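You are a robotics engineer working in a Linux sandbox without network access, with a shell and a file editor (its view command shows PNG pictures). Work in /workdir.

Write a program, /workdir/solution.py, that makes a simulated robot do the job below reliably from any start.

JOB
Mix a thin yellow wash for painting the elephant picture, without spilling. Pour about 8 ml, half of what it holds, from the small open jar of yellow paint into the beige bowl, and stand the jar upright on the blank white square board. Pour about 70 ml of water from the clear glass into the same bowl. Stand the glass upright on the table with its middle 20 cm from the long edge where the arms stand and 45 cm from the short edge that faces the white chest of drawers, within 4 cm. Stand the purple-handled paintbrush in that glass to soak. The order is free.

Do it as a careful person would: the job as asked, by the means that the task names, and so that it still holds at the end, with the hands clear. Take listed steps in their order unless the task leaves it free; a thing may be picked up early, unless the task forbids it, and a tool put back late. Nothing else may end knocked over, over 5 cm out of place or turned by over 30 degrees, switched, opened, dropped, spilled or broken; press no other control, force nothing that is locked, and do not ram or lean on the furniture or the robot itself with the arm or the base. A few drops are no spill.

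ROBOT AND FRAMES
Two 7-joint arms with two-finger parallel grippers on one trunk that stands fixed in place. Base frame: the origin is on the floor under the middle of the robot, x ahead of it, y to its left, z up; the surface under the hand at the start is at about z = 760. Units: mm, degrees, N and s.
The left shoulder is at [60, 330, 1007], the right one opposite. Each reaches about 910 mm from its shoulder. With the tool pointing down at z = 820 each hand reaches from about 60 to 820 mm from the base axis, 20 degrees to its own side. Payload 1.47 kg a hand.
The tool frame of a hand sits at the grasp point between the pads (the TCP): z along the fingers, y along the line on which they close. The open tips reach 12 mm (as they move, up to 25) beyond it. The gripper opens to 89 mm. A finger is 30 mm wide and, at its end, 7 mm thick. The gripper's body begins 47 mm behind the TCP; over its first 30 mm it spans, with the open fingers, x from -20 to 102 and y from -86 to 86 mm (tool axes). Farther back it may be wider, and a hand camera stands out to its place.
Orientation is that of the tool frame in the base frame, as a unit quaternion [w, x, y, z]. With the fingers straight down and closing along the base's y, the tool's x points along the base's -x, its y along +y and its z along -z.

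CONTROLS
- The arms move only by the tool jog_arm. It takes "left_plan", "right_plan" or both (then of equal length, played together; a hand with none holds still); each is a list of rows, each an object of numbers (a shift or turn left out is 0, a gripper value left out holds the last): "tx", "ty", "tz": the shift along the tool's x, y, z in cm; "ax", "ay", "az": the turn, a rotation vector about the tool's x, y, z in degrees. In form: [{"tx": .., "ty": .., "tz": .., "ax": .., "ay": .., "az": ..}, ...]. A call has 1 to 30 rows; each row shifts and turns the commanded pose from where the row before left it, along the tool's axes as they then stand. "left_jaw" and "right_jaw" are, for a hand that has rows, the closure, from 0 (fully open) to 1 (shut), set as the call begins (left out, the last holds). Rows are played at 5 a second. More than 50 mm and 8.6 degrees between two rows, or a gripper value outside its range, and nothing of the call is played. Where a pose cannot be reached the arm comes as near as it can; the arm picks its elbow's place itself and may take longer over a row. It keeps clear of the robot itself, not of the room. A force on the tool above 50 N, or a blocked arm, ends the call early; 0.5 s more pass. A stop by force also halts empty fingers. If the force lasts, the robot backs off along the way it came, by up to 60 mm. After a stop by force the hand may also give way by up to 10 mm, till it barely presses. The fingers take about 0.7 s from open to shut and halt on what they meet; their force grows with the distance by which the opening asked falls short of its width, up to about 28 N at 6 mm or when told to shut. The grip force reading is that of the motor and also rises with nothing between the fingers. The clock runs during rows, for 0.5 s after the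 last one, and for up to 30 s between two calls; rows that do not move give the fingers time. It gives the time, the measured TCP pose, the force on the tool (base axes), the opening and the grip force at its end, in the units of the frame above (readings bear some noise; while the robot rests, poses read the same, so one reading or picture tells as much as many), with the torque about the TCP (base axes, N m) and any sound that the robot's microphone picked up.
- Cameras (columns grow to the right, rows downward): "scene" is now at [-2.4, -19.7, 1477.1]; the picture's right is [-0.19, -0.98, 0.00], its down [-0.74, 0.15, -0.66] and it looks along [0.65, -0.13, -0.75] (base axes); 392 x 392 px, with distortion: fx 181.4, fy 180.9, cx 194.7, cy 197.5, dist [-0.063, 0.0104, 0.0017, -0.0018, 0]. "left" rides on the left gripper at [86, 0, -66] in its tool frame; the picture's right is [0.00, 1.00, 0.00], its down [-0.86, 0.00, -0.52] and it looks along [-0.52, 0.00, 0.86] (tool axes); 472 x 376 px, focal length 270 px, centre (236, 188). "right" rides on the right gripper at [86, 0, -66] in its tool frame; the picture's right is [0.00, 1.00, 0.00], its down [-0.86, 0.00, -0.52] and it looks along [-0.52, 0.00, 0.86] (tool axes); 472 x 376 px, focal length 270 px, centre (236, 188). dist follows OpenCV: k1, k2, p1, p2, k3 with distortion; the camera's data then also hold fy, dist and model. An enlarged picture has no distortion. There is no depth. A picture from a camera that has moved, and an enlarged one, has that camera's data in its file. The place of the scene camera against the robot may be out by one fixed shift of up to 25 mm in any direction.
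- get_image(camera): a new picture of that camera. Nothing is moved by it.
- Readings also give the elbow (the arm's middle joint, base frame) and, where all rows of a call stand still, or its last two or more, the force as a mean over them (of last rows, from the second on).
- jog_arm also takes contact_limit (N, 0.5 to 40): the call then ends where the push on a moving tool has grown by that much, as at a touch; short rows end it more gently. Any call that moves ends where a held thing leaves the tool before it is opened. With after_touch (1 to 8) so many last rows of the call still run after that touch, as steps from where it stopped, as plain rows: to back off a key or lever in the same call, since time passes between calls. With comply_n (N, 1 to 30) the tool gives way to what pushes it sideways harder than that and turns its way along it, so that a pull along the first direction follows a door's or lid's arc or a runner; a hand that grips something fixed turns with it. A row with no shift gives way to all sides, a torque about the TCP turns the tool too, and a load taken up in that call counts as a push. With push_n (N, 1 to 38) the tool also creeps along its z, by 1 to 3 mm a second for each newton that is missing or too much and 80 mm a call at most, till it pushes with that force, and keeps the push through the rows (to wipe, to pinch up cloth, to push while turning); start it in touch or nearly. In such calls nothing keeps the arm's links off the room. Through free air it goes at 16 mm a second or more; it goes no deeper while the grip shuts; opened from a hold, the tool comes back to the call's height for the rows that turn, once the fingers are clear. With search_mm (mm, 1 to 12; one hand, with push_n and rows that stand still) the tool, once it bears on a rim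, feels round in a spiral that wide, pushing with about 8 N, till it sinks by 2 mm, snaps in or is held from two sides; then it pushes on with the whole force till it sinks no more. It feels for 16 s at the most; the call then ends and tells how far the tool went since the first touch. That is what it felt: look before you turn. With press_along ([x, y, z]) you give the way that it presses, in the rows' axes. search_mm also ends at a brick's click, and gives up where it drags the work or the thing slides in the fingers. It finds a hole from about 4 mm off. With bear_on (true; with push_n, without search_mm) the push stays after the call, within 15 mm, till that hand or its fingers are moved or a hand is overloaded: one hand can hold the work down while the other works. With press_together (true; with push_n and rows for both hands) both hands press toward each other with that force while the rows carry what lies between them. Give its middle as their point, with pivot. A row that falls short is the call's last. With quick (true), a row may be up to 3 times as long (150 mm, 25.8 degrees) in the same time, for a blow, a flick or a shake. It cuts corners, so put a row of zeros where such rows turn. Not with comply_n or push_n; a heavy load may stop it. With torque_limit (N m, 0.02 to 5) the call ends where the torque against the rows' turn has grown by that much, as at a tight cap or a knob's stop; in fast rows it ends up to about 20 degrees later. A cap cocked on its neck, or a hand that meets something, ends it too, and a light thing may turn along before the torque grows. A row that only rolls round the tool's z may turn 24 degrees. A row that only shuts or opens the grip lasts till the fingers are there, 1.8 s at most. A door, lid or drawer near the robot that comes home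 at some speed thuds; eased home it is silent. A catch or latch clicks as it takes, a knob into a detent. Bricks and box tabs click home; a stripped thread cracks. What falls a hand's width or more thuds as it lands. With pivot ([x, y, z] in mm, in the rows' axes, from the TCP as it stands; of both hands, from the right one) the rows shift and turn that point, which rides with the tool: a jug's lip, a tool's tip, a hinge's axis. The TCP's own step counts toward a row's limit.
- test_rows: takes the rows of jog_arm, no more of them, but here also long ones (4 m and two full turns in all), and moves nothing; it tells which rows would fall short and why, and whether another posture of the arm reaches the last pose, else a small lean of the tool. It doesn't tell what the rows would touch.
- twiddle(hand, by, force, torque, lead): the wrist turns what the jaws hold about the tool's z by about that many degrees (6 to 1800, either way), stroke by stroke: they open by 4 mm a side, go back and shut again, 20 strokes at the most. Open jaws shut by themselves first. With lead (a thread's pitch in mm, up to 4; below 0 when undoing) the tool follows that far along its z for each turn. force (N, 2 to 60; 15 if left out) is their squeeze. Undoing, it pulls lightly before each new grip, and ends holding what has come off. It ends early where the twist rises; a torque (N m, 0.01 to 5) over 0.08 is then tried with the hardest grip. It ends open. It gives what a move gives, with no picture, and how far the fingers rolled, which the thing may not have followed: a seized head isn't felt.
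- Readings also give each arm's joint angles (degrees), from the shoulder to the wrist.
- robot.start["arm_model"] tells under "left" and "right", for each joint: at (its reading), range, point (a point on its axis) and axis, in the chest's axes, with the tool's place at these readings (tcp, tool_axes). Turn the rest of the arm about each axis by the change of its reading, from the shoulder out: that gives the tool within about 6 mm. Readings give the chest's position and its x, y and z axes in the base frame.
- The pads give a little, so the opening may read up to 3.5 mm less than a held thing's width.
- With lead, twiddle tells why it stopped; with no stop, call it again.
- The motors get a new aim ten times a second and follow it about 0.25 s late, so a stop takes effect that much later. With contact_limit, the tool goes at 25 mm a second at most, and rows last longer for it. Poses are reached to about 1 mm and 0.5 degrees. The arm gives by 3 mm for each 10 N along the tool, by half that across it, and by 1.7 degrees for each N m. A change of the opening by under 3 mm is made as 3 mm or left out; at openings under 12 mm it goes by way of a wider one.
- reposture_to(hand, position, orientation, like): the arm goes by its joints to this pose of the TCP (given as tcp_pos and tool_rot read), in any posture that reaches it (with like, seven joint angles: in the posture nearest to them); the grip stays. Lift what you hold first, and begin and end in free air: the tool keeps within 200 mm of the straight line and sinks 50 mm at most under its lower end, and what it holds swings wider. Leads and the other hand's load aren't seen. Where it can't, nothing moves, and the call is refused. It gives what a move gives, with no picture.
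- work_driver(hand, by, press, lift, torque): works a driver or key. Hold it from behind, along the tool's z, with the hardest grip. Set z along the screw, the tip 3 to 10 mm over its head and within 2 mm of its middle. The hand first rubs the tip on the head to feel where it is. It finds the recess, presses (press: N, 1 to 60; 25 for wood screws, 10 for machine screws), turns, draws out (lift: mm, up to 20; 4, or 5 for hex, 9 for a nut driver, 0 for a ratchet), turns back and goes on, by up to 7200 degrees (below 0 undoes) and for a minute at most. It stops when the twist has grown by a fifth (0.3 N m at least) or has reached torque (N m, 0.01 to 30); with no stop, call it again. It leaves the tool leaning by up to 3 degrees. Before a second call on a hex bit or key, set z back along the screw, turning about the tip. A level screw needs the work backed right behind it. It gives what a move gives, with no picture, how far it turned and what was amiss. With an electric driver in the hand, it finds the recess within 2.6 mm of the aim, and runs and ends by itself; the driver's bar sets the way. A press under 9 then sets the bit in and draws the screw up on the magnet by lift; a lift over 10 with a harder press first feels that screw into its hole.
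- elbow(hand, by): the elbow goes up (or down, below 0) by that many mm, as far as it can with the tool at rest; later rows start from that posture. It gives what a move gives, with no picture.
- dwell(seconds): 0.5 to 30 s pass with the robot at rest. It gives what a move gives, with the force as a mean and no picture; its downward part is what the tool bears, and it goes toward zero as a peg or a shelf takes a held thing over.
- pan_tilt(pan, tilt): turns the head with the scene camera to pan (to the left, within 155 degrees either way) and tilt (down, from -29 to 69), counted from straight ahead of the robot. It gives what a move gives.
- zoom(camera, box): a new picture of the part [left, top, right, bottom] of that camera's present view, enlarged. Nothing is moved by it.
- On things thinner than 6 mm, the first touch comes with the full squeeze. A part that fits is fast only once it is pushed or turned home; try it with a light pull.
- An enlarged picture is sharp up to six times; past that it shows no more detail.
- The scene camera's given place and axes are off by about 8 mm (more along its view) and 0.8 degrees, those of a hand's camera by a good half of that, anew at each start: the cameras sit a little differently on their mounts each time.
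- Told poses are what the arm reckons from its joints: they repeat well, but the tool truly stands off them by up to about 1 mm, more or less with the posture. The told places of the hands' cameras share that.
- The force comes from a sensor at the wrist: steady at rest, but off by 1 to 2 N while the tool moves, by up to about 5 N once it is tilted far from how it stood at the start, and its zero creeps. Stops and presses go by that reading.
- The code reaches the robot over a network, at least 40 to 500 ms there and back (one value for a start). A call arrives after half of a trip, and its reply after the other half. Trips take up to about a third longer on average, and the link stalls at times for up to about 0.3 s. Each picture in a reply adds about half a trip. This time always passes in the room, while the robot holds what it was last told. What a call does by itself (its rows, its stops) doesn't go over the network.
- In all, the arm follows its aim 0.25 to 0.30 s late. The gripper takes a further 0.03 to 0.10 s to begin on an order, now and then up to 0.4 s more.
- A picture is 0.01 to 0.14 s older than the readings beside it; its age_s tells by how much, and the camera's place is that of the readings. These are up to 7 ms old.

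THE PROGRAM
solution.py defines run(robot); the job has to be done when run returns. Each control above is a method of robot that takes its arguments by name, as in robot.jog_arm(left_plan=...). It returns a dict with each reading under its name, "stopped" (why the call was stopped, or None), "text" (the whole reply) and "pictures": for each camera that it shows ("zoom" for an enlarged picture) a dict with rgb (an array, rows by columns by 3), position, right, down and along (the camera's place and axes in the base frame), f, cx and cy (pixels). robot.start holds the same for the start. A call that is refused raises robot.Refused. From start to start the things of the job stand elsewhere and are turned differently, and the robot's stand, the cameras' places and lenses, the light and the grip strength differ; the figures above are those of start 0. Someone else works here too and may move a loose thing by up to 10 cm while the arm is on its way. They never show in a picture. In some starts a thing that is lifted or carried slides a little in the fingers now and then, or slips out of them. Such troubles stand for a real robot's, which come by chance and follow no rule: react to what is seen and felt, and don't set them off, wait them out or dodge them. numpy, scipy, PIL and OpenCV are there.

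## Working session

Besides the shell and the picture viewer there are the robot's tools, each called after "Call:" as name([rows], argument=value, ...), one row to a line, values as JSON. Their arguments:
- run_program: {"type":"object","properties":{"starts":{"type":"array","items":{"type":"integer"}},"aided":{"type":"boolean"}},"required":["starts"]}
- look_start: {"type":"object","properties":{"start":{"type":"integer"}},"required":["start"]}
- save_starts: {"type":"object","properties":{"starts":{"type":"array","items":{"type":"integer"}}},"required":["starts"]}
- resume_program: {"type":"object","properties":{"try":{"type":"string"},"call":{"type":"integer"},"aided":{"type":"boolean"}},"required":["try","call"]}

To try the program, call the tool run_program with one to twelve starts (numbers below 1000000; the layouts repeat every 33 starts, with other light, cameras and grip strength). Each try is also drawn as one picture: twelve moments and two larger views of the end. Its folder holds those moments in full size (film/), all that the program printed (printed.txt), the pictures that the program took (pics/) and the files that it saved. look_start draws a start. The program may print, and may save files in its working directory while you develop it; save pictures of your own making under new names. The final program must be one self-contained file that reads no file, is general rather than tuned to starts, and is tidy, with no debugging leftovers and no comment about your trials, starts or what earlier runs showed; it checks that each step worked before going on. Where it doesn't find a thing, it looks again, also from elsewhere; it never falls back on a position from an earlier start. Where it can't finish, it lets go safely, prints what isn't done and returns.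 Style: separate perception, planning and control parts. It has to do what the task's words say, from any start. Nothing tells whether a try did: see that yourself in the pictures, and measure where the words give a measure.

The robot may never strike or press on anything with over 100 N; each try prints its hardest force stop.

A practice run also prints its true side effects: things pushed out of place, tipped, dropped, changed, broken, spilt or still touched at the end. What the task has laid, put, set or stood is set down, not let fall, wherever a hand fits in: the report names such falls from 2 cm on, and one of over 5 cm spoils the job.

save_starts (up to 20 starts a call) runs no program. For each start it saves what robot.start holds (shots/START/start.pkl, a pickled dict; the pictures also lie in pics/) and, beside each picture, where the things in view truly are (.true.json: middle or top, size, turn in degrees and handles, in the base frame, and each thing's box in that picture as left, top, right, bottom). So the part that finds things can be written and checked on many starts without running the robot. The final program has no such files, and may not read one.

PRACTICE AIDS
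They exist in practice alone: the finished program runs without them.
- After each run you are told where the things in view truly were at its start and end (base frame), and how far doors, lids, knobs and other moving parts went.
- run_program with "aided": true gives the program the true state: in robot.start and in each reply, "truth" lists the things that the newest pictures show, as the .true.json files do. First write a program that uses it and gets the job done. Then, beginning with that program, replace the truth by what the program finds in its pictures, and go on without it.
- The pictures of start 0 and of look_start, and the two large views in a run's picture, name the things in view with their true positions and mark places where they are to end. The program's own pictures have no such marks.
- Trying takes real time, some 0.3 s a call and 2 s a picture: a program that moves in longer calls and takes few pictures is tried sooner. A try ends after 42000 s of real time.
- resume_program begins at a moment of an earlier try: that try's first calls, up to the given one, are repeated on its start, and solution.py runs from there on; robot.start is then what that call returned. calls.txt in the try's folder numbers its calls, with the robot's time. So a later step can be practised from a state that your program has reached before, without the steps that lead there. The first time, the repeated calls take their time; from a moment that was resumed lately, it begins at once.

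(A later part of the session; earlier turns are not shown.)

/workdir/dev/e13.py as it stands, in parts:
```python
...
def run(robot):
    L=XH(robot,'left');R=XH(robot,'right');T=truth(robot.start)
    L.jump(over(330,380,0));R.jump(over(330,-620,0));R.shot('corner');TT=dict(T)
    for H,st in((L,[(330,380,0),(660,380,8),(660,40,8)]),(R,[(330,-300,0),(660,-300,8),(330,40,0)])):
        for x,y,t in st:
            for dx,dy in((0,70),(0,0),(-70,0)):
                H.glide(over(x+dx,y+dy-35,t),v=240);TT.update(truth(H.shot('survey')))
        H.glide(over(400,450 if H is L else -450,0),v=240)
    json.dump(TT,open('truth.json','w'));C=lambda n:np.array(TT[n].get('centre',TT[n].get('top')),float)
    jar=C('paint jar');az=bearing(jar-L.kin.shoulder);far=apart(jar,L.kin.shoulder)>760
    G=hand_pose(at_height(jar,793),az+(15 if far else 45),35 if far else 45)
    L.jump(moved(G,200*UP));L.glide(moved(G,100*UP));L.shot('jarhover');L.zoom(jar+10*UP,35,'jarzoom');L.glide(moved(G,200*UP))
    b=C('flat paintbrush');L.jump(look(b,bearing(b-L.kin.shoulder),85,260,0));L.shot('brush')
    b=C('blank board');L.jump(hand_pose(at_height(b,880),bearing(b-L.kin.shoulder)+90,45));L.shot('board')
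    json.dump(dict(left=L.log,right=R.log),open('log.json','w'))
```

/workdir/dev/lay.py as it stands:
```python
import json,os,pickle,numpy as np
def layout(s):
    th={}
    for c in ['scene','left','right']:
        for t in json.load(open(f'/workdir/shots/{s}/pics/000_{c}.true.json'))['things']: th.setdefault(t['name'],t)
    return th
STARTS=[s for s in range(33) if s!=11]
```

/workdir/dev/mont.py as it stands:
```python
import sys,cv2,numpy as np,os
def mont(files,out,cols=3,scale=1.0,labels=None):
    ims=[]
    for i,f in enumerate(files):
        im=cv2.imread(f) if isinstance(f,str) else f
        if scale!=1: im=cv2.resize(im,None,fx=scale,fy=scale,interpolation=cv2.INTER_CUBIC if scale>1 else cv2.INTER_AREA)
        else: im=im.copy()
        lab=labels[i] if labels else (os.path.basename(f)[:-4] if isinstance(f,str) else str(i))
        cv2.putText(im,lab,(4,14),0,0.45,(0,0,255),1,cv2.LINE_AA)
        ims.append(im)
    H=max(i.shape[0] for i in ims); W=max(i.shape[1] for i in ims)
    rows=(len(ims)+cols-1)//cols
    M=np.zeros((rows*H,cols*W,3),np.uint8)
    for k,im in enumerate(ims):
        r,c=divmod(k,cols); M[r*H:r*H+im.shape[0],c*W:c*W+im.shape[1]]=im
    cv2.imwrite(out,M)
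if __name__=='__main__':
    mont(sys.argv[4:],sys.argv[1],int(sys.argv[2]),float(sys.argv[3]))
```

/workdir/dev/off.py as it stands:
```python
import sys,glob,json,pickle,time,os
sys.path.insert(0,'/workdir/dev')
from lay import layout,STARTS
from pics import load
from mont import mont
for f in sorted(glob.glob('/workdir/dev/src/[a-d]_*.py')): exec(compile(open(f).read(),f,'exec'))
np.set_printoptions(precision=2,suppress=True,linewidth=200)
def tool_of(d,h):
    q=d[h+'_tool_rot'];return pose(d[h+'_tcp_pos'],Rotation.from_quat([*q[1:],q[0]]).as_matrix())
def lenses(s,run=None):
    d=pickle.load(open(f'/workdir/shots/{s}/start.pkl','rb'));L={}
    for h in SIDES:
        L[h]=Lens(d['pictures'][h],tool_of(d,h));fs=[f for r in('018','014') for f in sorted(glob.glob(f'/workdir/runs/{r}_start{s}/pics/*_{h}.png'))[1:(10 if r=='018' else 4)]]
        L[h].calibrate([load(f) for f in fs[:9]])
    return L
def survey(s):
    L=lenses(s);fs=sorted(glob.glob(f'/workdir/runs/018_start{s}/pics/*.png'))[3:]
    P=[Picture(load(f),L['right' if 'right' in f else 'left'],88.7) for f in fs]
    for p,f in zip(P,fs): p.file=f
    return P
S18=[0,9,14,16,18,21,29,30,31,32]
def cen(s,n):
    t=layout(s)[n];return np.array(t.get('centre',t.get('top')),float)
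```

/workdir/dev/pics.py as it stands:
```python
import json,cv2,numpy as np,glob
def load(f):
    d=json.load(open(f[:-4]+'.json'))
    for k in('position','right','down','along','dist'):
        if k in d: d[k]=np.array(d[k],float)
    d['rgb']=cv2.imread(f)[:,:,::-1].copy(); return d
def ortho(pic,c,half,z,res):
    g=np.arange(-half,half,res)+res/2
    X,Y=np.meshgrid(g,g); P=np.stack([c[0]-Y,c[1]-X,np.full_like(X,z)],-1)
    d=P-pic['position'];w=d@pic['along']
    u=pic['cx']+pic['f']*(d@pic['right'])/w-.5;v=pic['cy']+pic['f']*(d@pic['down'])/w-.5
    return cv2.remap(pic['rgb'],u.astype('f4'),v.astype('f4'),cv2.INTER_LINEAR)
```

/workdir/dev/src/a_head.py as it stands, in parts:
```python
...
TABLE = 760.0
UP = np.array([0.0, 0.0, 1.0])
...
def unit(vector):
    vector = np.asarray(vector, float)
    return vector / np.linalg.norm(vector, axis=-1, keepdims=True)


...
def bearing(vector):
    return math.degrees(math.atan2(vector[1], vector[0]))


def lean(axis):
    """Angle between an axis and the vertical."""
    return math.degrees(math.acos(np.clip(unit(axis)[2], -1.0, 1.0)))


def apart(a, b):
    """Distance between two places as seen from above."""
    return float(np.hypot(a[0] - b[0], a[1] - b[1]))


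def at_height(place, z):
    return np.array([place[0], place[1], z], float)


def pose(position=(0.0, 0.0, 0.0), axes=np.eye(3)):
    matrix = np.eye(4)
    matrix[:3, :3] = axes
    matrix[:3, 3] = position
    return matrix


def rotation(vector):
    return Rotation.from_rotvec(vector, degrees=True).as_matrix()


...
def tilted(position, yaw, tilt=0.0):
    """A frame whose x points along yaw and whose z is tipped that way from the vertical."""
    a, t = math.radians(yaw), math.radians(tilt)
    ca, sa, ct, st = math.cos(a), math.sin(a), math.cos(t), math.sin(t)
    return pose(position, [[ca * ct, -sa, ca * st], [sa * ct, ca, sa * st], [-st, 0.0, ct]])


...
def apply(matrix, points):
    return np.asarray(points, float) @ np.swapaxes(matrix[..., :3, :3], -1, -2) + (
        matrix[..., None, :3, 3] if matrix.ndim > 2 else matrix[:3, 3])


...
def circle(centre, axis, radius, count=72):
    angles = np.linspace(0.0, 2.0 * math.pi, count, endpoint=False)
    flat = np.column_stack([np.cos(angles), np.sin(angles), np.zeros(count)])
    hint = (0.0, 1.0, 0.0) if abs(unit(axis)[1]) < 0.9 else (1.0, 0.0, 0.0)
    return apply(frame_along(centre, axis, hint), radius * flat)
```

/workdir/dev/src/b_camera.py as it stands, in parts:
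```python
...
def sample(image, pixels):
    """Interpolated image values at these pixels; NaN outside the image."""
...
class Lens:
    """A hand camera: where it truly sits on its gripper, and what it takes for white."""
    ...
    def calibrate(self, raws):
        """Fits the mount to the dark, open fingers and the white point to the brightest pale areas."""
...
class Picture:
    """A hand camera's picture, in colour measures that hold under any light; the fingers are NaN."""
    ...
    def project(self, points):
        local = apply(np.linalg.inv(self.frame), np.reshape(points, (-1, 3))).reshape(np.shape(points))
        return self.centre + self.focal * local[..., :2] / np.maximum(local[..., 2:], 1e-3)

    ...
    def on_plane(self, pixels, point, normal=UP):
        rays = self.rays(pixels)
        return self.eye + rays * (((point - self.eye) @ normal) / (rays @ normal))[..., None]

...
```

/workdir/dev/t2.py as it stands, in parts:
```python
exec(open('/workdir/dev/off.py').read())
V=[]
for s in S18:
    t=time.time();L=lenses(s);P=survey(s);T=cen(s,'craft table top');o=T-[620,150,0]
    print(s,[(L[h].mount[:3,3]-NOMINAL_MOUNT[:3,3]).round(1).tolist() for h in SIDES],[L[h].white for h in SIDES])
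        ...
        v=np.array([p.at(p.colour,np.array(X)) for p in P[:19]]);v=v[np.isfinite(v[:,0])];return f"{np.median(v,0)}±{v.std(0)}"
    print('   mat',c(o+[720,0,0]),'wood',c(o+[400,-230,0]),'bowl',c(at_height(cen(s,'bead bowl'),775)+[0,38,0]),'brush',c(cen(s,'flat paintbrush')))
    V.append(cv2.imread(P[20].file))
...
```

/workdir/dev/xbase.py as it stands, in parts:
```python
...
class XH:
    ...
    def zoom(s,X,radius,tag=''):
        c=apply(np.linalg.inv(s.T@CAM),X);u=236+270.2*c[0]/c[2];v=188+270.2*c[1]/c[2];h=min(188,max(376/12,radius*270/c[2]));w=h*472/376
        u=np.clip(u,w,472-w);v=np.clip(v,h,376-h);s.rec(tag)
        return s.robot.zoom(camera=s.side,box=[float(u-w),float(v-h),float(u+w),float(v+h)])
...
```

View /workdir/dev/v.png

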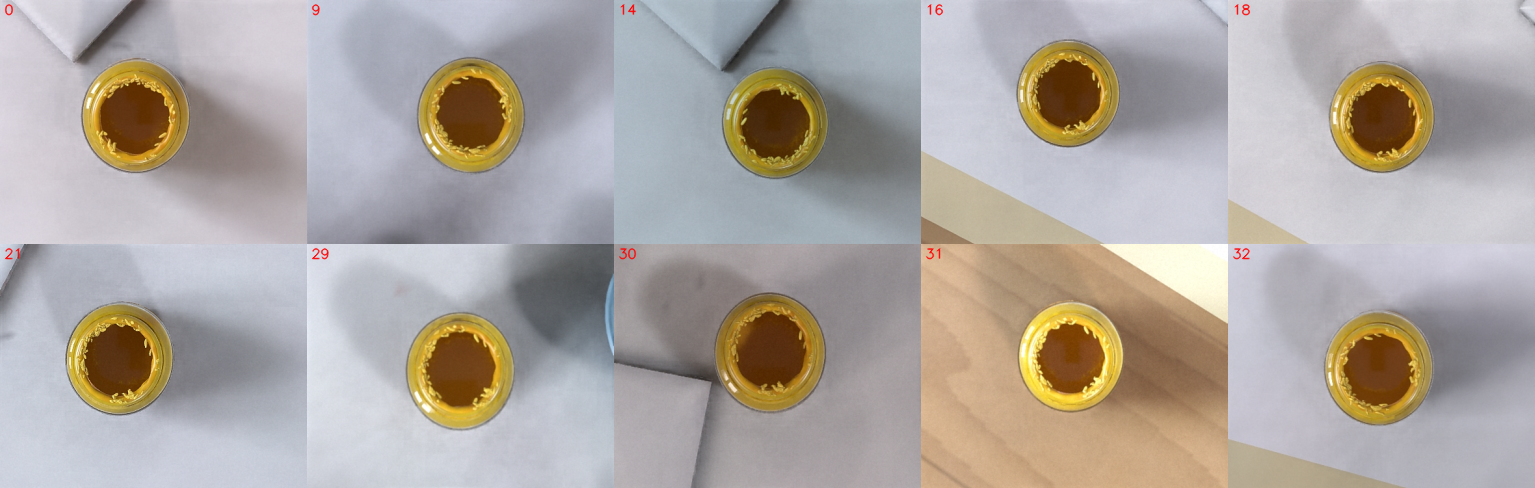

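```bash
cd /workdir && cat > dev/src/c_find.py <<'EOF'
# ----------------------------------------------------------------------------------------
# Perception: the things on the table
# ----------------------------------------------------------------------------------------

BOWL_RADIUS, BOWL_HEIGHT = 59.0, 41.0
BOARD_SIDE, BOARD_HEIGHT = 152.0, 5.0
JAR_RADIUS, JAR_HEIGHT = 16.0, 38.0
GLASS_RADIUS, GLASS_HEIGHT = 34.8, 85.0
BRUSH_LENGTH, HANDLE_LENGTH = 189.0, 150.0


class TopView:
    """A level square of the room, onto which pictures are laid."""

    def __init__(self, centre, reach, step):
        offsets = np.arange(-reach, reach + step / 2.0, step)
        x, y = np.meshgrid(offsets, offsets, indexing="ij")
        self.points = np.dstack([x, y, np.zeros_like(x)]) + centre
        self.step = step

    def colours(self, pictures):
        return [picture.at(picture.colour, self.points) for picture in pictures]

    @staticmethod
    def mean(layers):
        layers = np.array(layers, np.float32)
        count = np.isfinite(layers).sum(axis=0)
        return np.where(count > 0, np.nansum(layers, axis=0) / np.maximum(count, 1), np.nan).astype(np.float32)

    def edges(self, colours):
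        """Edge directions as doubled-angle vectors, of length one for a clear edge."""
        layers = []
        for colour in colours:
            weighted = cv2.GaussianBlur(colour * np.float32([1.0, 3.0, 1.5]), (5, 5), 0.8)
            gx, gy = np.gradient(weighted, axis=(0, 1))
            xx, yy, xy = (np.sum(a * b, axis=2) for a, b in ((gx, gx), (gy, gy), (gx, gy)))
            layers.append(np.dstack([xx - yy, 2.0 * xy]) / (xx + yy + 0.02 ** 2)[..., None])
        return np.nan_to_num(self.mean(layers))

    def match(self, edges, outline, normals):
        """For each place, the share of an outline around it that lies on edges of its direction."""
        cells = np.round(outline[:, :2] / self.step).astype(int)
        half = np.abs(cells).max()
        kernel = np.zeros((2 * half + 1, 2 * half + 1, 2), np.float32)
        angles = 2.0 * np.arctan2(normals[:, 1], normals[:, 0])
        np.add.at(kernel, tuple((cells + half).T), np.column_stack([np.cos(angles), np.sin(angles)]) / len(cells))
        return sum(cv2.filter2D(edges[..., i], -1, kernel[..., i], borderType=cv2.BORDER_CONSTANT) for i in (0, 1))

    def share(self, mask, radius):
        """For each place, the share of a disc around it that lies in the mask."""
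        size = 2 * int(radius / self.step) + 1
        disc = cv2.getStructuringElement(cv2.MORPH_ELLIPSE, (size, size)).astype(np.float32)
        return cv2.filter2D(mask.astype(np.float32), -1, disc / disc.sum(), borderType=cv2.BORDER_CONSTANT)

    def peaks(self, scores, least, count=1):
        """The best places, best first, with their scores."""
        tops = (scores >= ndimage.maximum_filter(scores, 15)) & (scores >= least)
        order = np.argsort(-scores[tops])[:count]
        return list(zip(self.points[tops][order], scores[tops][order]))

    def rings(self, colours, radius):
        outline = circle(np.zeros(3), UP, radius, 360)
        return self.match(self.edges(colours), outline, outline)


def is_wood(colour):
    return (colour[..., 1] > 0.115) & (colour[..., 1] < 0.3) & (colour[..., 2] > 0.2) & (colour[..., 2] < 0.6)


def is_yellow(colour):
    return (colour[..., 2] > 0.65) & (colour[..., 1] > -0.1) & (colour[..., 1] < 0.42 * colour[..., 2])


def is_purple(colour):
    return (colour[..., 1] > 0.12) & (colour[..., 1] - 2.0 * colour[..., 2] > 0.3) & (colour[..., 2] < 0.0)


def raised_points(pictures):
    """Points that stand above the table, and their colours, from pictures taken a short way apart."""
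    def texture(picture):
        light = picture.light + picture.yellowness / 2.0
        detail = cv2.GaussianBlur(light, (3, 3), 0.7) - cv2.blur(np.nan_to_num(light, nan=4.0), (9, 9))
        return np.where(np.isfinite(light), np.tanh(detail / 0.15), np.nan).astype(np.float32)

    first, others = pictures[0], pictures[1:]
    reference, textures = texture(first), [texture(picture) for picture in others]
    rows, columns = reference.shape
    corners = np.float32([[0, 0], [columns, 0], [columns, rows], [0, rows]])
    heights = np.arange(-12.0, 190.0, 3.0)
    costs = []
    for height in heights:
        plane = first.on_plane(corners, (TABLE + height) * UP)
        squares = np.zeros_like(reference)
        for picture, image in zip(others, textures):
            warp = cv2.getPerspectiveTransform(corners, np.float32(picture.project(plane)))
            squares += (reference - cv2.warpPerspective(
                image, warp, (columns, rows), flags=cv2.INTER_LINEAR | cv2.WARP_INVERSE_MAP, borderValue=math.nan)) ** 2
        costs.append(cv2.blur(np.nan_to_num(squares, nan=2.0), (5, 5)))
    costs = np.array(costs)
    best, lowest = heights[costs.argmin(axis=0)], costs.min(axis=0)
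    rival = np.where(np.abs(heights[:, None, None] - best) > 20.0, costs, np.inf).min(axis=0)
    contrast = cv2.blur(np.nan_to_num(reference) ** 2, (5, 5))
    sure = (best >= 12.0) & (lowest < 0.4 * rival - 0.002) & (lowest < 0.5 * contrast) & (np.abs(reference) > 0.08)
    pixels = np.argwhere(sure)[:, ::-1]
    points = first.on_plane(pixels, (TABLE + best[sure])[:, None] * UP)
    crowded = cKDTree(points).query_ball_point(points, 9.0, return_length=True) >= 12
    return points[crowded], first.colour[sure][crowded]


def fit_edge(along, across):
    """Slope and offset of the straight line that most of these samples lie on, or None."""
    if len(along) < 40:
        return None
    slopes = np.radians(np.arange(-12.0, 12.1, 0.5))
    offsets = across - slopes[:, None] * along
    votes = (np.abs(offsets[:, :, None] - offsets[:, None, ::4]) < 4.0).sum(axis=1)
    slope, seed = np.unravel_index(votes.argmax(), votes.shape)
    near = np.abs(offsets[slope] - offsets[slope, 4 * seed]) < 4.0
    return np.polyfit(along[near], across[near], 1) if near.sum() >= 40 else None


def find_table_corner(pictures, centre):
    """The corner of the near long edge and the right short edge; x points across the table, y along it."""
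    view = TopView(at_height(centre, TABLE), 600.0, 3.0)
    colour = view.mean(view.colours(pictures))
    labels, count = ndimage.label(ndimage.binary_opening(is_wood(colour), iterations=2))
    if not count:
        return None
    wood = labels == np.argmax(np.bincount(labels.ravel())[1:]) + 1
    lines = []
    for axis in (0, 1):
        mask, seen, points = (np.swapaxes(a, 0, axis) for a in (wood, np.isfinite(colour[..., 0]), view.points))
        first, lanes = mask.argmax(axis=0), np.arange(mask.shape[1])
        border = points[first, lanes][(first > 4) & seen[first - 4, lanes]]
        lines.append(fit_edge(border[:, 1 - axis], border[:, axis] - view.step / 2.0))
    if lines[0] is None or lines[1] is None or abs(lines[0][0] + lines[1][0]) > 0.06:
        return None
    corner = np.linalg.solve([[1.0, -lines[0][0]], [-lines[1][0], 1.0]], [lines[0][1], lines[1][1]])
    return tilted(at_height(corner, TABLE), -math.degrees(math.atan(lines[0][0])))


def find_bowl(pictures, centre, reach):
    """The middle of the bowl's rim: a ring of its size with a warm colour inside."""
    view = TopView(at_height(centre, TABLE + BOWL_HEIGHT), reach + BOWL_RADIUS, 1.5)
    colours = view.colours(pictures)
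    colour = view.mean(colours)
    beige = (colour[..., 2] > 0.06) & (colour[..., 1] < 0.45 * colour[..., 2] + 0.01)
    found = view.peaks(view.rings(colours, BOWL_RADIUS) * (view.share(beige, BOWL_RADIUS) > 0.25), 0.3)
    return found[0][0] if found else None


def find_board(pictures, centre, reach):
    """The middle of the blank board's top: a square of its size that is plain white inside."""
    view = TopView(at_height(centre, TABLE + BOARD_HEIGHT), reach + BOARD_SIDE, 2.5)
    colours = view.colours(pictures)
    colour, edges = view.mean(colours), view.edges(colours)
    marked = (np.abs(colour[..., 1]) > 0.09) | (np.abs(colour[..., 2]) > 0.16)
    side = np.column_stack([np.full(60, 0.5), np.linspace(-0.5, 0.5, 60), np.zeros(60)]) * BOARD_SIDE
    scores = []
    for yaw in np.arange(0.0, 90.0, 2.0):
        turns = [tilted(np.zeros(3), yaw + quarter) for quarter in (0, 90, 180, 270)]
        scores.append(view.match(edges, np.vstack([apply(turn, side) for turn in turns]),
                                 np.repeat([turn[:3, 0] for turn in turns], len(side), axis=0)))
    found = view.peaks(np.max(scores, axis=0) * (view.share(marked, 0.42 * BOARD_SIDE) < 0.12), 0.4)
    return found[0][0] if found else None


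def find_jar(points, colours):
    """The middle of the jar's mouth: a small yellow cluster at its height."""
    yellow = points[is_yellow(colours) & (np.abs(points[:, 2] - TABLE - JAR_HEIGHT + 4.0) < 11.0)]
    if not len(yellow):
        return None
    tree = cKDTree(yellow[:, :2])
    inner, outer = (tree.query_ball_point(yellow[:, :2], radius, return_length=True) for radius in (28.0, 60.0))
    scores = inner - 4 * (outer - inner)
    if scores.max() < 15:
        return None
    cluster = yellow[tree.query_ball_point(yellow[scores.argmax(), :2], 28.0)]
    return at_height(np.percentile(cluster, [5, 95], axis=0).mean(axis=0), TABLE + JAR_HEIGHT)

EOF
cat > dev/t3.py <<'EOF'
exec(open('/workdir/dev/off.py').read())
V=[]
for s in S18:
    P=survey(s);T=cen(s,'craft table top');t=time.time()
    R=[raised_points([P[i+1],P[i],P[i+2]]) for i in range(1,19,3)];pts=np.vstack([r[0] for r in R]);col=np.vstack([r[1] for r in R]);t1=time.time()-t
    pickle.dump((pts,col),open(f'dev/cloud{s}.pkl','wb'))
    c=find_table_corner(P[:19],(450,-450));t2=time.time()-t
    e=lambda a,n:None if a is None else (a-cen(s,n))[:2].round(1)
    Q=P[2:19:3]
    b=find_bowl(Q,(600,50),520);t3=time.time()-t;bd=find_board(Q,(600,50),450);t4=time.time()-t
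    print(s,len(pts),'corner',None if c is None else ((c[:2,3]-T[:2]+[410,750]).round(1),round(bearing(c[:3,0]),2)),'bowl',e(b,'bead bowl'),'board',e(bd,'blank board'),'jar',e(find_jar(pts,col),'paint jar'),np.diff([0,t1,t2,t3,t4]))
    v=TopView(np.array([620,50,760.]),500,2.);im=np.nan_to_num(v.mean(v.colours(Q))[...,0]);im=np.repeat(np.clip(np.exp(im)-12,0,255).astype('u1')[...,None],3,2)
    o=np.argsort(pts[:,2]);ij=np.round((pts[o,:2]-[120,-450])/2).astype(int).clip(0,500);im[ij[:,0],ij[:,1]]=cv2.applyColorMap(((pts[o,2]-760)*1.6).clip(0,255).astype('u1')[:,None],cv2.COLORMAP_JET)[:,0]
    V.append(im[::-1,::-1].copy())
mont(V[:6],'dev/v.png',3,1,[str(s) for s in S18])
EOF
python3 dev/t3.py
```

```text
0 24604 corner (array([1.3, 1.5]), 0.19) bowl [-1.5 -0.5] board [-5.5  0. ] jar [-2.5 -2.3] [1.44 0.14 0.46 1.08]
9 26262 corner (array([1.9, 1. ]), 0.12) bowl [-0.5 -2. ] board [-0.5 -6. ] jar [-3.6 -4.1] [1.56 0.14 0.48 1.04]
14 20906 corner (array([0.1, 0.7]), 0.11) bowl [-1.   0.5] board [-5.   0.5] jar [-5.3 -3.8] [1.31 0.13 0.45 1.02]
16 25538 corner (array([8.9, 2.1]), 0.39) bowl [2. 1.] board [-1.5  4. ] jar [0.9 2.4] [1.41 0.13 0.49 1.04]
18 19749 corner (array([7.9, 0.5]), 0.32) bowl [ 4. -1.] board [2.5 0. ] jar None [1.34 0.13 0.47 1.08]
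21 19142 corner (array([4.4, 1.2]), 0.33) bowl [-0.5 -0.5] board [-4.5  1.5] jar [-7.4  3.2] [1.32 0.14 0.47 1.07]
29 26244 corner (array([5.5, 2.9]), 0.33) bowl [-1.5  2. ] board [0.  0.5] jar [-2.9  2.2] [1.56 0.15 0.49 1.09]
30 24527 corner (array([5.3, 5.8]), 0.21) bowl [ 3.5 -1.5] board [ 5.5 -3. ] jar [ 0.8 -5.6] [1.38 0.14 0.49 1.09]
31 22172 corner (array([1.9, 1.7]), -0.19) bowl [ 2.5 -2.5] board [ 2.5 -5. ] jar [ 3.8 -5.7] [1.46 0.14 0.48 1.04]
32 22370 corner (array([5.6, 6.3]), 0.23) bowl [3. 3.] board [0.5 0. ] jar [-0.4 -2.3] [1.33 0.15 0.49 1.17]
```

View /workdir/dev/v.png

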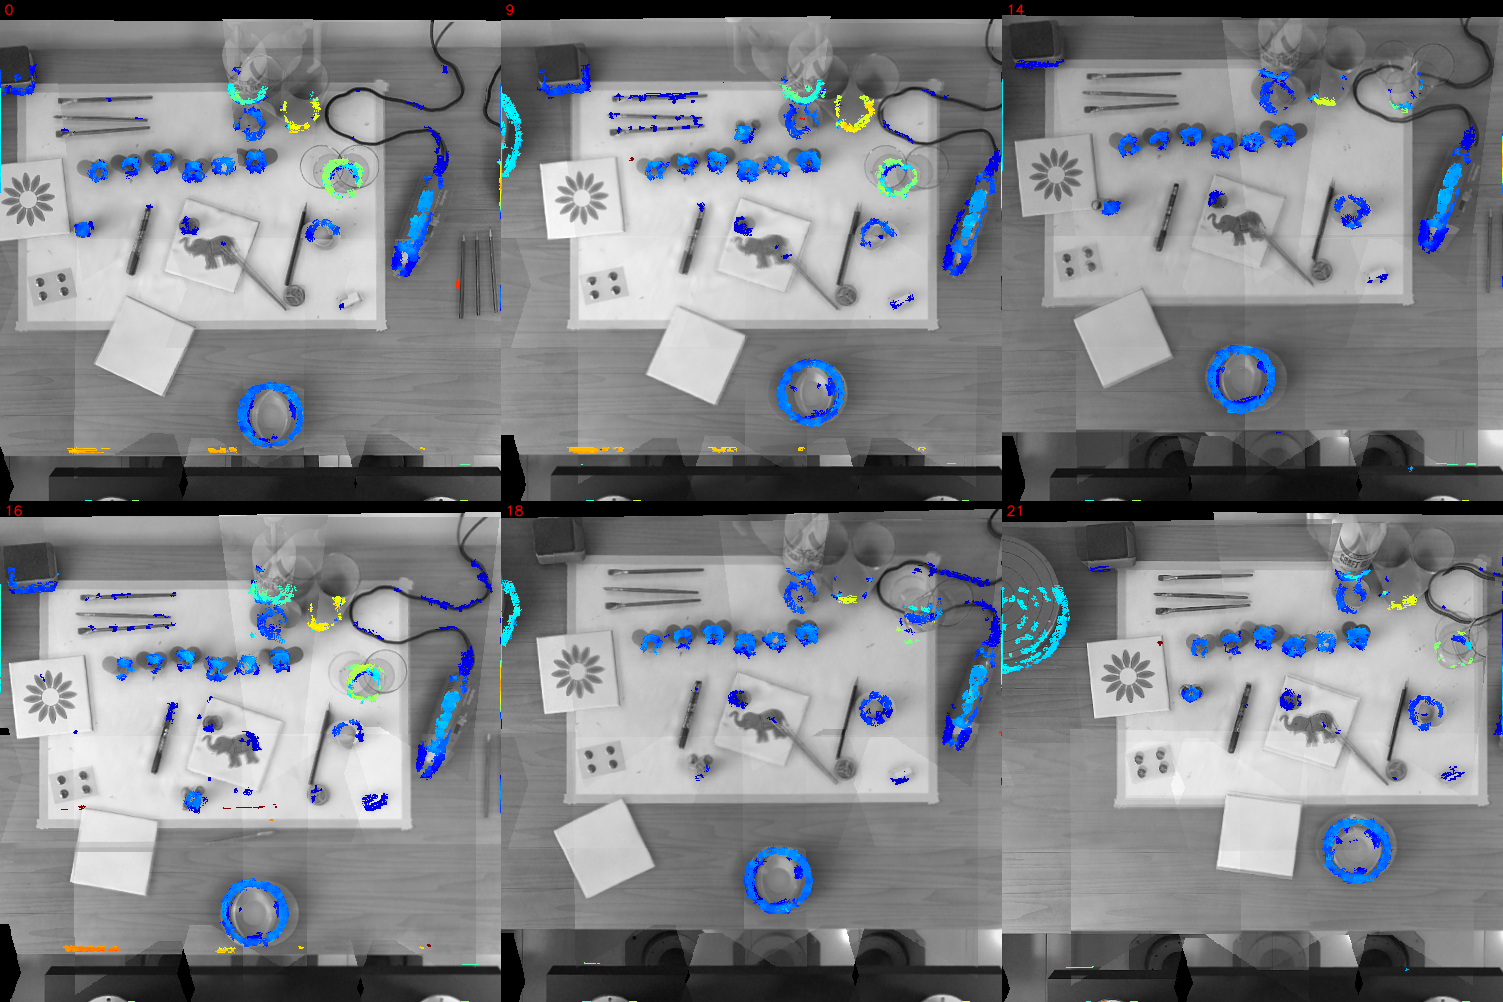

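```bash
cd /workdir && python3 - <<'EOF'
s=open('dev/src/c_find.py').read()
s=s.replace('''    heights = np.arange(-12.0, 190.0, 3.0)''','''    heights = np.arange(-21.0, 190.0, 3.0)''')
a=s.index("    sure = (best >= 12.0)");b=s.index("    crowded = ")
s=s[:a]+'''    sure = (lowest < 0.4 * rival - 0.002) & (lowest < 0.5 * contrast) & (np.abs(reference) > 0.08)
    level = sure & (np.abs(best) < 15.0)
    best -= np.median(best[level]) if level.sum() > 200 else 0.0
    sure &= (best >= 12.0) & (costs[np.abs(heights) < 15.0].max(axis=0) < 1.9)
    points = first.on_plane(np.argwhere(sure)[:, ::-1], (TABLE + best[sure])[:, None] * UP)
'''+s[b:]
open('dev/src/c_find.py','w').write(s)
EOF
cat > dev/src/d_fit.py <<'EOF'
GLASS_FLOOR_RADIUS, GLASS_DEPTH, GLASS_MOUTH_RADIUS = 26.0, 78.0, 33.6


def trace_dark_ring(picture, ring, reach):
    """Where a thin dark line runs near this ring: pixels, directions across the line, and which were found."""
    pixels = picture.project(ring)
    across = unit(np.roll(pixels, -1, axis=0) - np.roll(pixels, 1, axis=0))[:, ::-1] * (1.0, -1.0)
    grain = picture.grain(ring.mean(axis=0))
    offsets = np.linspace(-reach, reach, 61) / grain
    width = max(2.0, 1.6 / grain)
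    smooth = cv2.GaussianBlur(picture.light, (5, 5), 0.8)
    before, on, after = (sample(smooth, pixels[:, None] + (offsets + shift)[:, None] * across[:, None])
                         for shift in (-width, 0.0, width))
    depth = np.nan_to_num(np.minimum(before, after) - on) * np.exp(-0.5 * (offsets * grain / reach) ** 2)
    best = depth.argmax(axis=1)
    found = (depth.max(axis=1) > 0.025) & (best > 0) & (best < len(offsets) - 1)
    return pixels + offsets[best, None] * across, across, found


def fit_glass(pictures, guess, leeway, reach=6.0):
    """Fits the glass's rim and floor to the pictures.

    The guess is a frame at the middle of the rim with z along the glass; leeway tells how far it may be
    off in its three shifts and two tilts. Gives the frame and the share of the rim that was seen.
    """
    rings = [circle((0.0, 0.0, 0.0), UP, GLASS_RADIUS), circle((0.0, 0.0, -GLASS_DEPTH), UP, GLASS_FLOOR_RADIUS)]

    def frame_for(change):
        return guess @ pose(change[:3], rotation([*change[3:], 0.0]))

    def distances(change, picture, ring, pixels, across, found):
        points = apply(frame_for(change), ring)
        return np.sum((picture.project(points) - pixels) * across, axis=1)[found] * picture.grain(points.mean(axis=0))

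    change = np.zeros(5)
    for reaches in ((reach,), (reach / 2.0,), (2.5, 5.0), (1.5, 3.0), (1.5, 1.5)):
        traces = [(picture, ring, *trace_dark_ring(picture, apply(frame_for(change), ring), span))
                  for ring, span in zip(rings, reaches) for picture in pictures]
        change = least_squares(
            lambda trial: np.concatenate([distances(trial, *trace) * 4.0 / reaches[0] for trace in traces]
                                         + [trial / leeway]), change, loss="cauchy").x
    seen = [np.sum(np.abs(distances(change, *trace)) < 0.7) / len(rings[0]) for trace in traces[:len(pictures)]]
    return frame_for(change), float(np.mean(seen))


def glass_inner_radius(depth):
    return GLASS_MOUTH_RADIUS + (GLASS_FLOOR_RADIUS - GLASS_MOUTH_RADIUS) * depth / GLASS_DEPTH


def water_scores(pictures, glass, depths):
    scores = np.zeros(len(depths))
    flat = circle(np.zeros(3), UP, 1.0)
    middles = glass[:3, 3] - depths[:, None] * glass[:3, 2]
    for picture in pictures:
        inside, outside = (picture.at(cv2.GaussianBlur(picture.redness, (5, 5), 1.0),
                                      middles[:, None] + (glass_inner_radius(depths) + shift)[:, None, None] * flat)
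                           for shift in (-1.2, 1.2))
        scores += np.nan_to_num(np.clip(outside - inside, -0.06, 0.06)).mean(axis=1)
    return scores / len(pictures)

EOF
cat > dev/t4.py <<'EOF'
exec(open('/workdir/dev/off.py').read())
def draw(p,g,d=None):
    im=cv2.imread(p.file)
    R=[circle(g[:3,3],g[:3,2],GLASS_RADIUS,40),circle(g[:3,3]-GLASS_DEPTH*g[:3,2],g[:3,2],GLASS_FLOOR_RADIUS,30)]
    if d: R.append(circle(g[:3,3]-d*g[:3,2],UP,glass_inner_radius(d),30))
    for r,c in zip(R,[(0,0,255),(0,200,0),(255,0,0)]):
        for u in p.project(r): cv2.circle(im,tuple(np.round(u*16).astype(int)),16,c,-1,cv2.LINE_AA,4)
    return im
def pic(f,L,w=88.7):
    p=Picture(load(f),L,w);p.file=f;return p
def lens16(s,h):
    d=pickle.load(open(f'shots/{s}/start.pkl','rb'));L=Lens(d['pictures'][h],tool_of(d,h))
    fs=sorted(glob.glob(f'runs/014_start{s}/pics/*_{h}.png'))
    L.calibrate([load(f) for f in fs]);return L
if __name__=='__main__':
  V=[];D=[]
  for s in [0,1,2,3,4,14,16,18]:
    L=lens16(s,'right');z=sorted(glob.glob(f'runs/014_start{s}/pics/*zoom.png'))[:2];P=[pic(f,L) for f in z]
    c=at_height(cen(s,'rinsing glass'),845);t=time.time()
    g,seen=fit_glass(P,pose(c+[2,-2,0]),np.array([6,6,4,8,8.]))
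    dep=np.arange(5,76,.25);sc=[water_scores([p],g,dep) for p in P];d=dep[np.sum(sc,0).argmax()]
    print(s,g[:3,3]-c,'lean %.1f seen %.2f'%(lean(g[:3,2]),seen),[(dep[x.argmax()],round(x.max(),3)) for x in sc],round(time.time()-t,2))
    V+=[draw(p,g,d) for p in P];D.append((P,g,d))
  mont(V[:4]+V[-4:],'dev/v.png',4,0.85)
  # free fit of the ring sizes
  for P,g,d in D[:7]:
    x=np.array([0,0,0,0,0,GLASS_RADIUS,GLASS_FLOOR_RADIUS,GLASS_DEPTH])
    def rg(x):
        G=g@pose(x[:3],rotation([*x[3:5],0]));return [apply(G,circle((0,0,0),UP,x[5])),apply(G,circle((0,0,-x[7]),UP,x[6]))]
    for it in range(3):
        T=[(p,k,*trace_dark_ring(p,rg(x)[k],2.5)) for p in P for k in(0,1)]
        x=least_squares(lambda x:np.concatenate([np.sum((p.project(rg(x)[k])-e)*n,1)[f] for p,k,e,n,f in T]+[x[2:3]/3]),x,loss='cauchy').x
    G=g@pose(x[:3],rotation([*x[3:5],0]));best=[]
    for dd in np.arange(20,45,.25):
        for r in np.arange(28,34,.1):
            best.append((sum(np.nan_to_num(np.clip(p.at(p.redness,circle(G[:3,3]-dd*UP,UP,r+.6))-p.at(p.redness,circle(G[:3,3]-dd*UP,UP,r-.6)),-.1,.1)).mean() for p in P),dd,r))
    print(G[:3,3],x[5:],np.array(max(best)))
EOF
python3 dev/t4.py
```

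```text
0 [-0.78 -0.86 -1.25] lean 0.8 seen 0.98 [(np.float64(25.25), np.float64(0.059)), (np.float64(27.5), np.float64(0.028))] 0.05
1 [-0.9   1.91  0.49] lean 1.1 seen 0.93 [(np.float64(24.25), np.float64(0.058)), (np.float64(28.0), np.float64(0.033))] 0.06
2 [ 1.76  1.82 -0.79] lean 0.7 seen 0.94 [(np.float64(25.25), np.float64(0.049)), (np.float64(27.5), np.float64(0.032))] 0.07
3 [ 2.28 -0.13 -0.07] lean 0.6 seen 0.96 [(np.float64(24.0), np.float64(0.054)), (np.float64(27.75), np.float64(0.033))] 0.08
4 [-0.59  2.21 -0.79] lean 0.9 seen 0.95 [(np.float64(24.75), np.float64(0.055)), (np.float64(27.0), np.float64(0.037))] 0.06
14 [ 0.47  0.49 -0.56] lean 0.5 seen 0.97 [(np.float64(24.75), np.float64(0.057)), (np.float64(26.5), np.float64(0.03))] 0.06
16 [ 0.26  0.86 -1.15] lean 1.7 seen 0.81 [(np.float64(24.25), np.float64(0.059)), (np.float64(28.0), np.float64(0.032))] 0.09
18 [-0.54 -3.28  4.72] lean 2.8 seen 0.36 [(np.float64(26.75), np.float64(0.025)), (np.float64(30.25), np.float64(0.029))] 0.05
[ 764.01 -136.88  844.07] [34.5  27.76 85.15] [ 0.15 30.25 31.5 ]
[ 790.97 -254.06  845.71] [34.47 26.61 85.5 ] [ 0.14 29.75 31.3 ]
[ 868.79 -276.22  844.04] [34.63 26.42 83.17] [ 0.13 29.75 31.8 ]
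[ 806.25 -263.08  844.65] [ 34.64  29.86 113.32] [ 0.13 29.   31.6 ]
[ 872.11 -285.8   844.65] [34.36 29.62 74.3 ] [ 0.15 31.   31.9 ]
[ 935.06 -251.48  845.19] [34.36 27.56 89.09] [ 0.14 29.5  31.5 ]
[ 754.36 -180.98  842.92] [34.68 29.33 84.44] [ 0.11 31.25 32.3 ]
```

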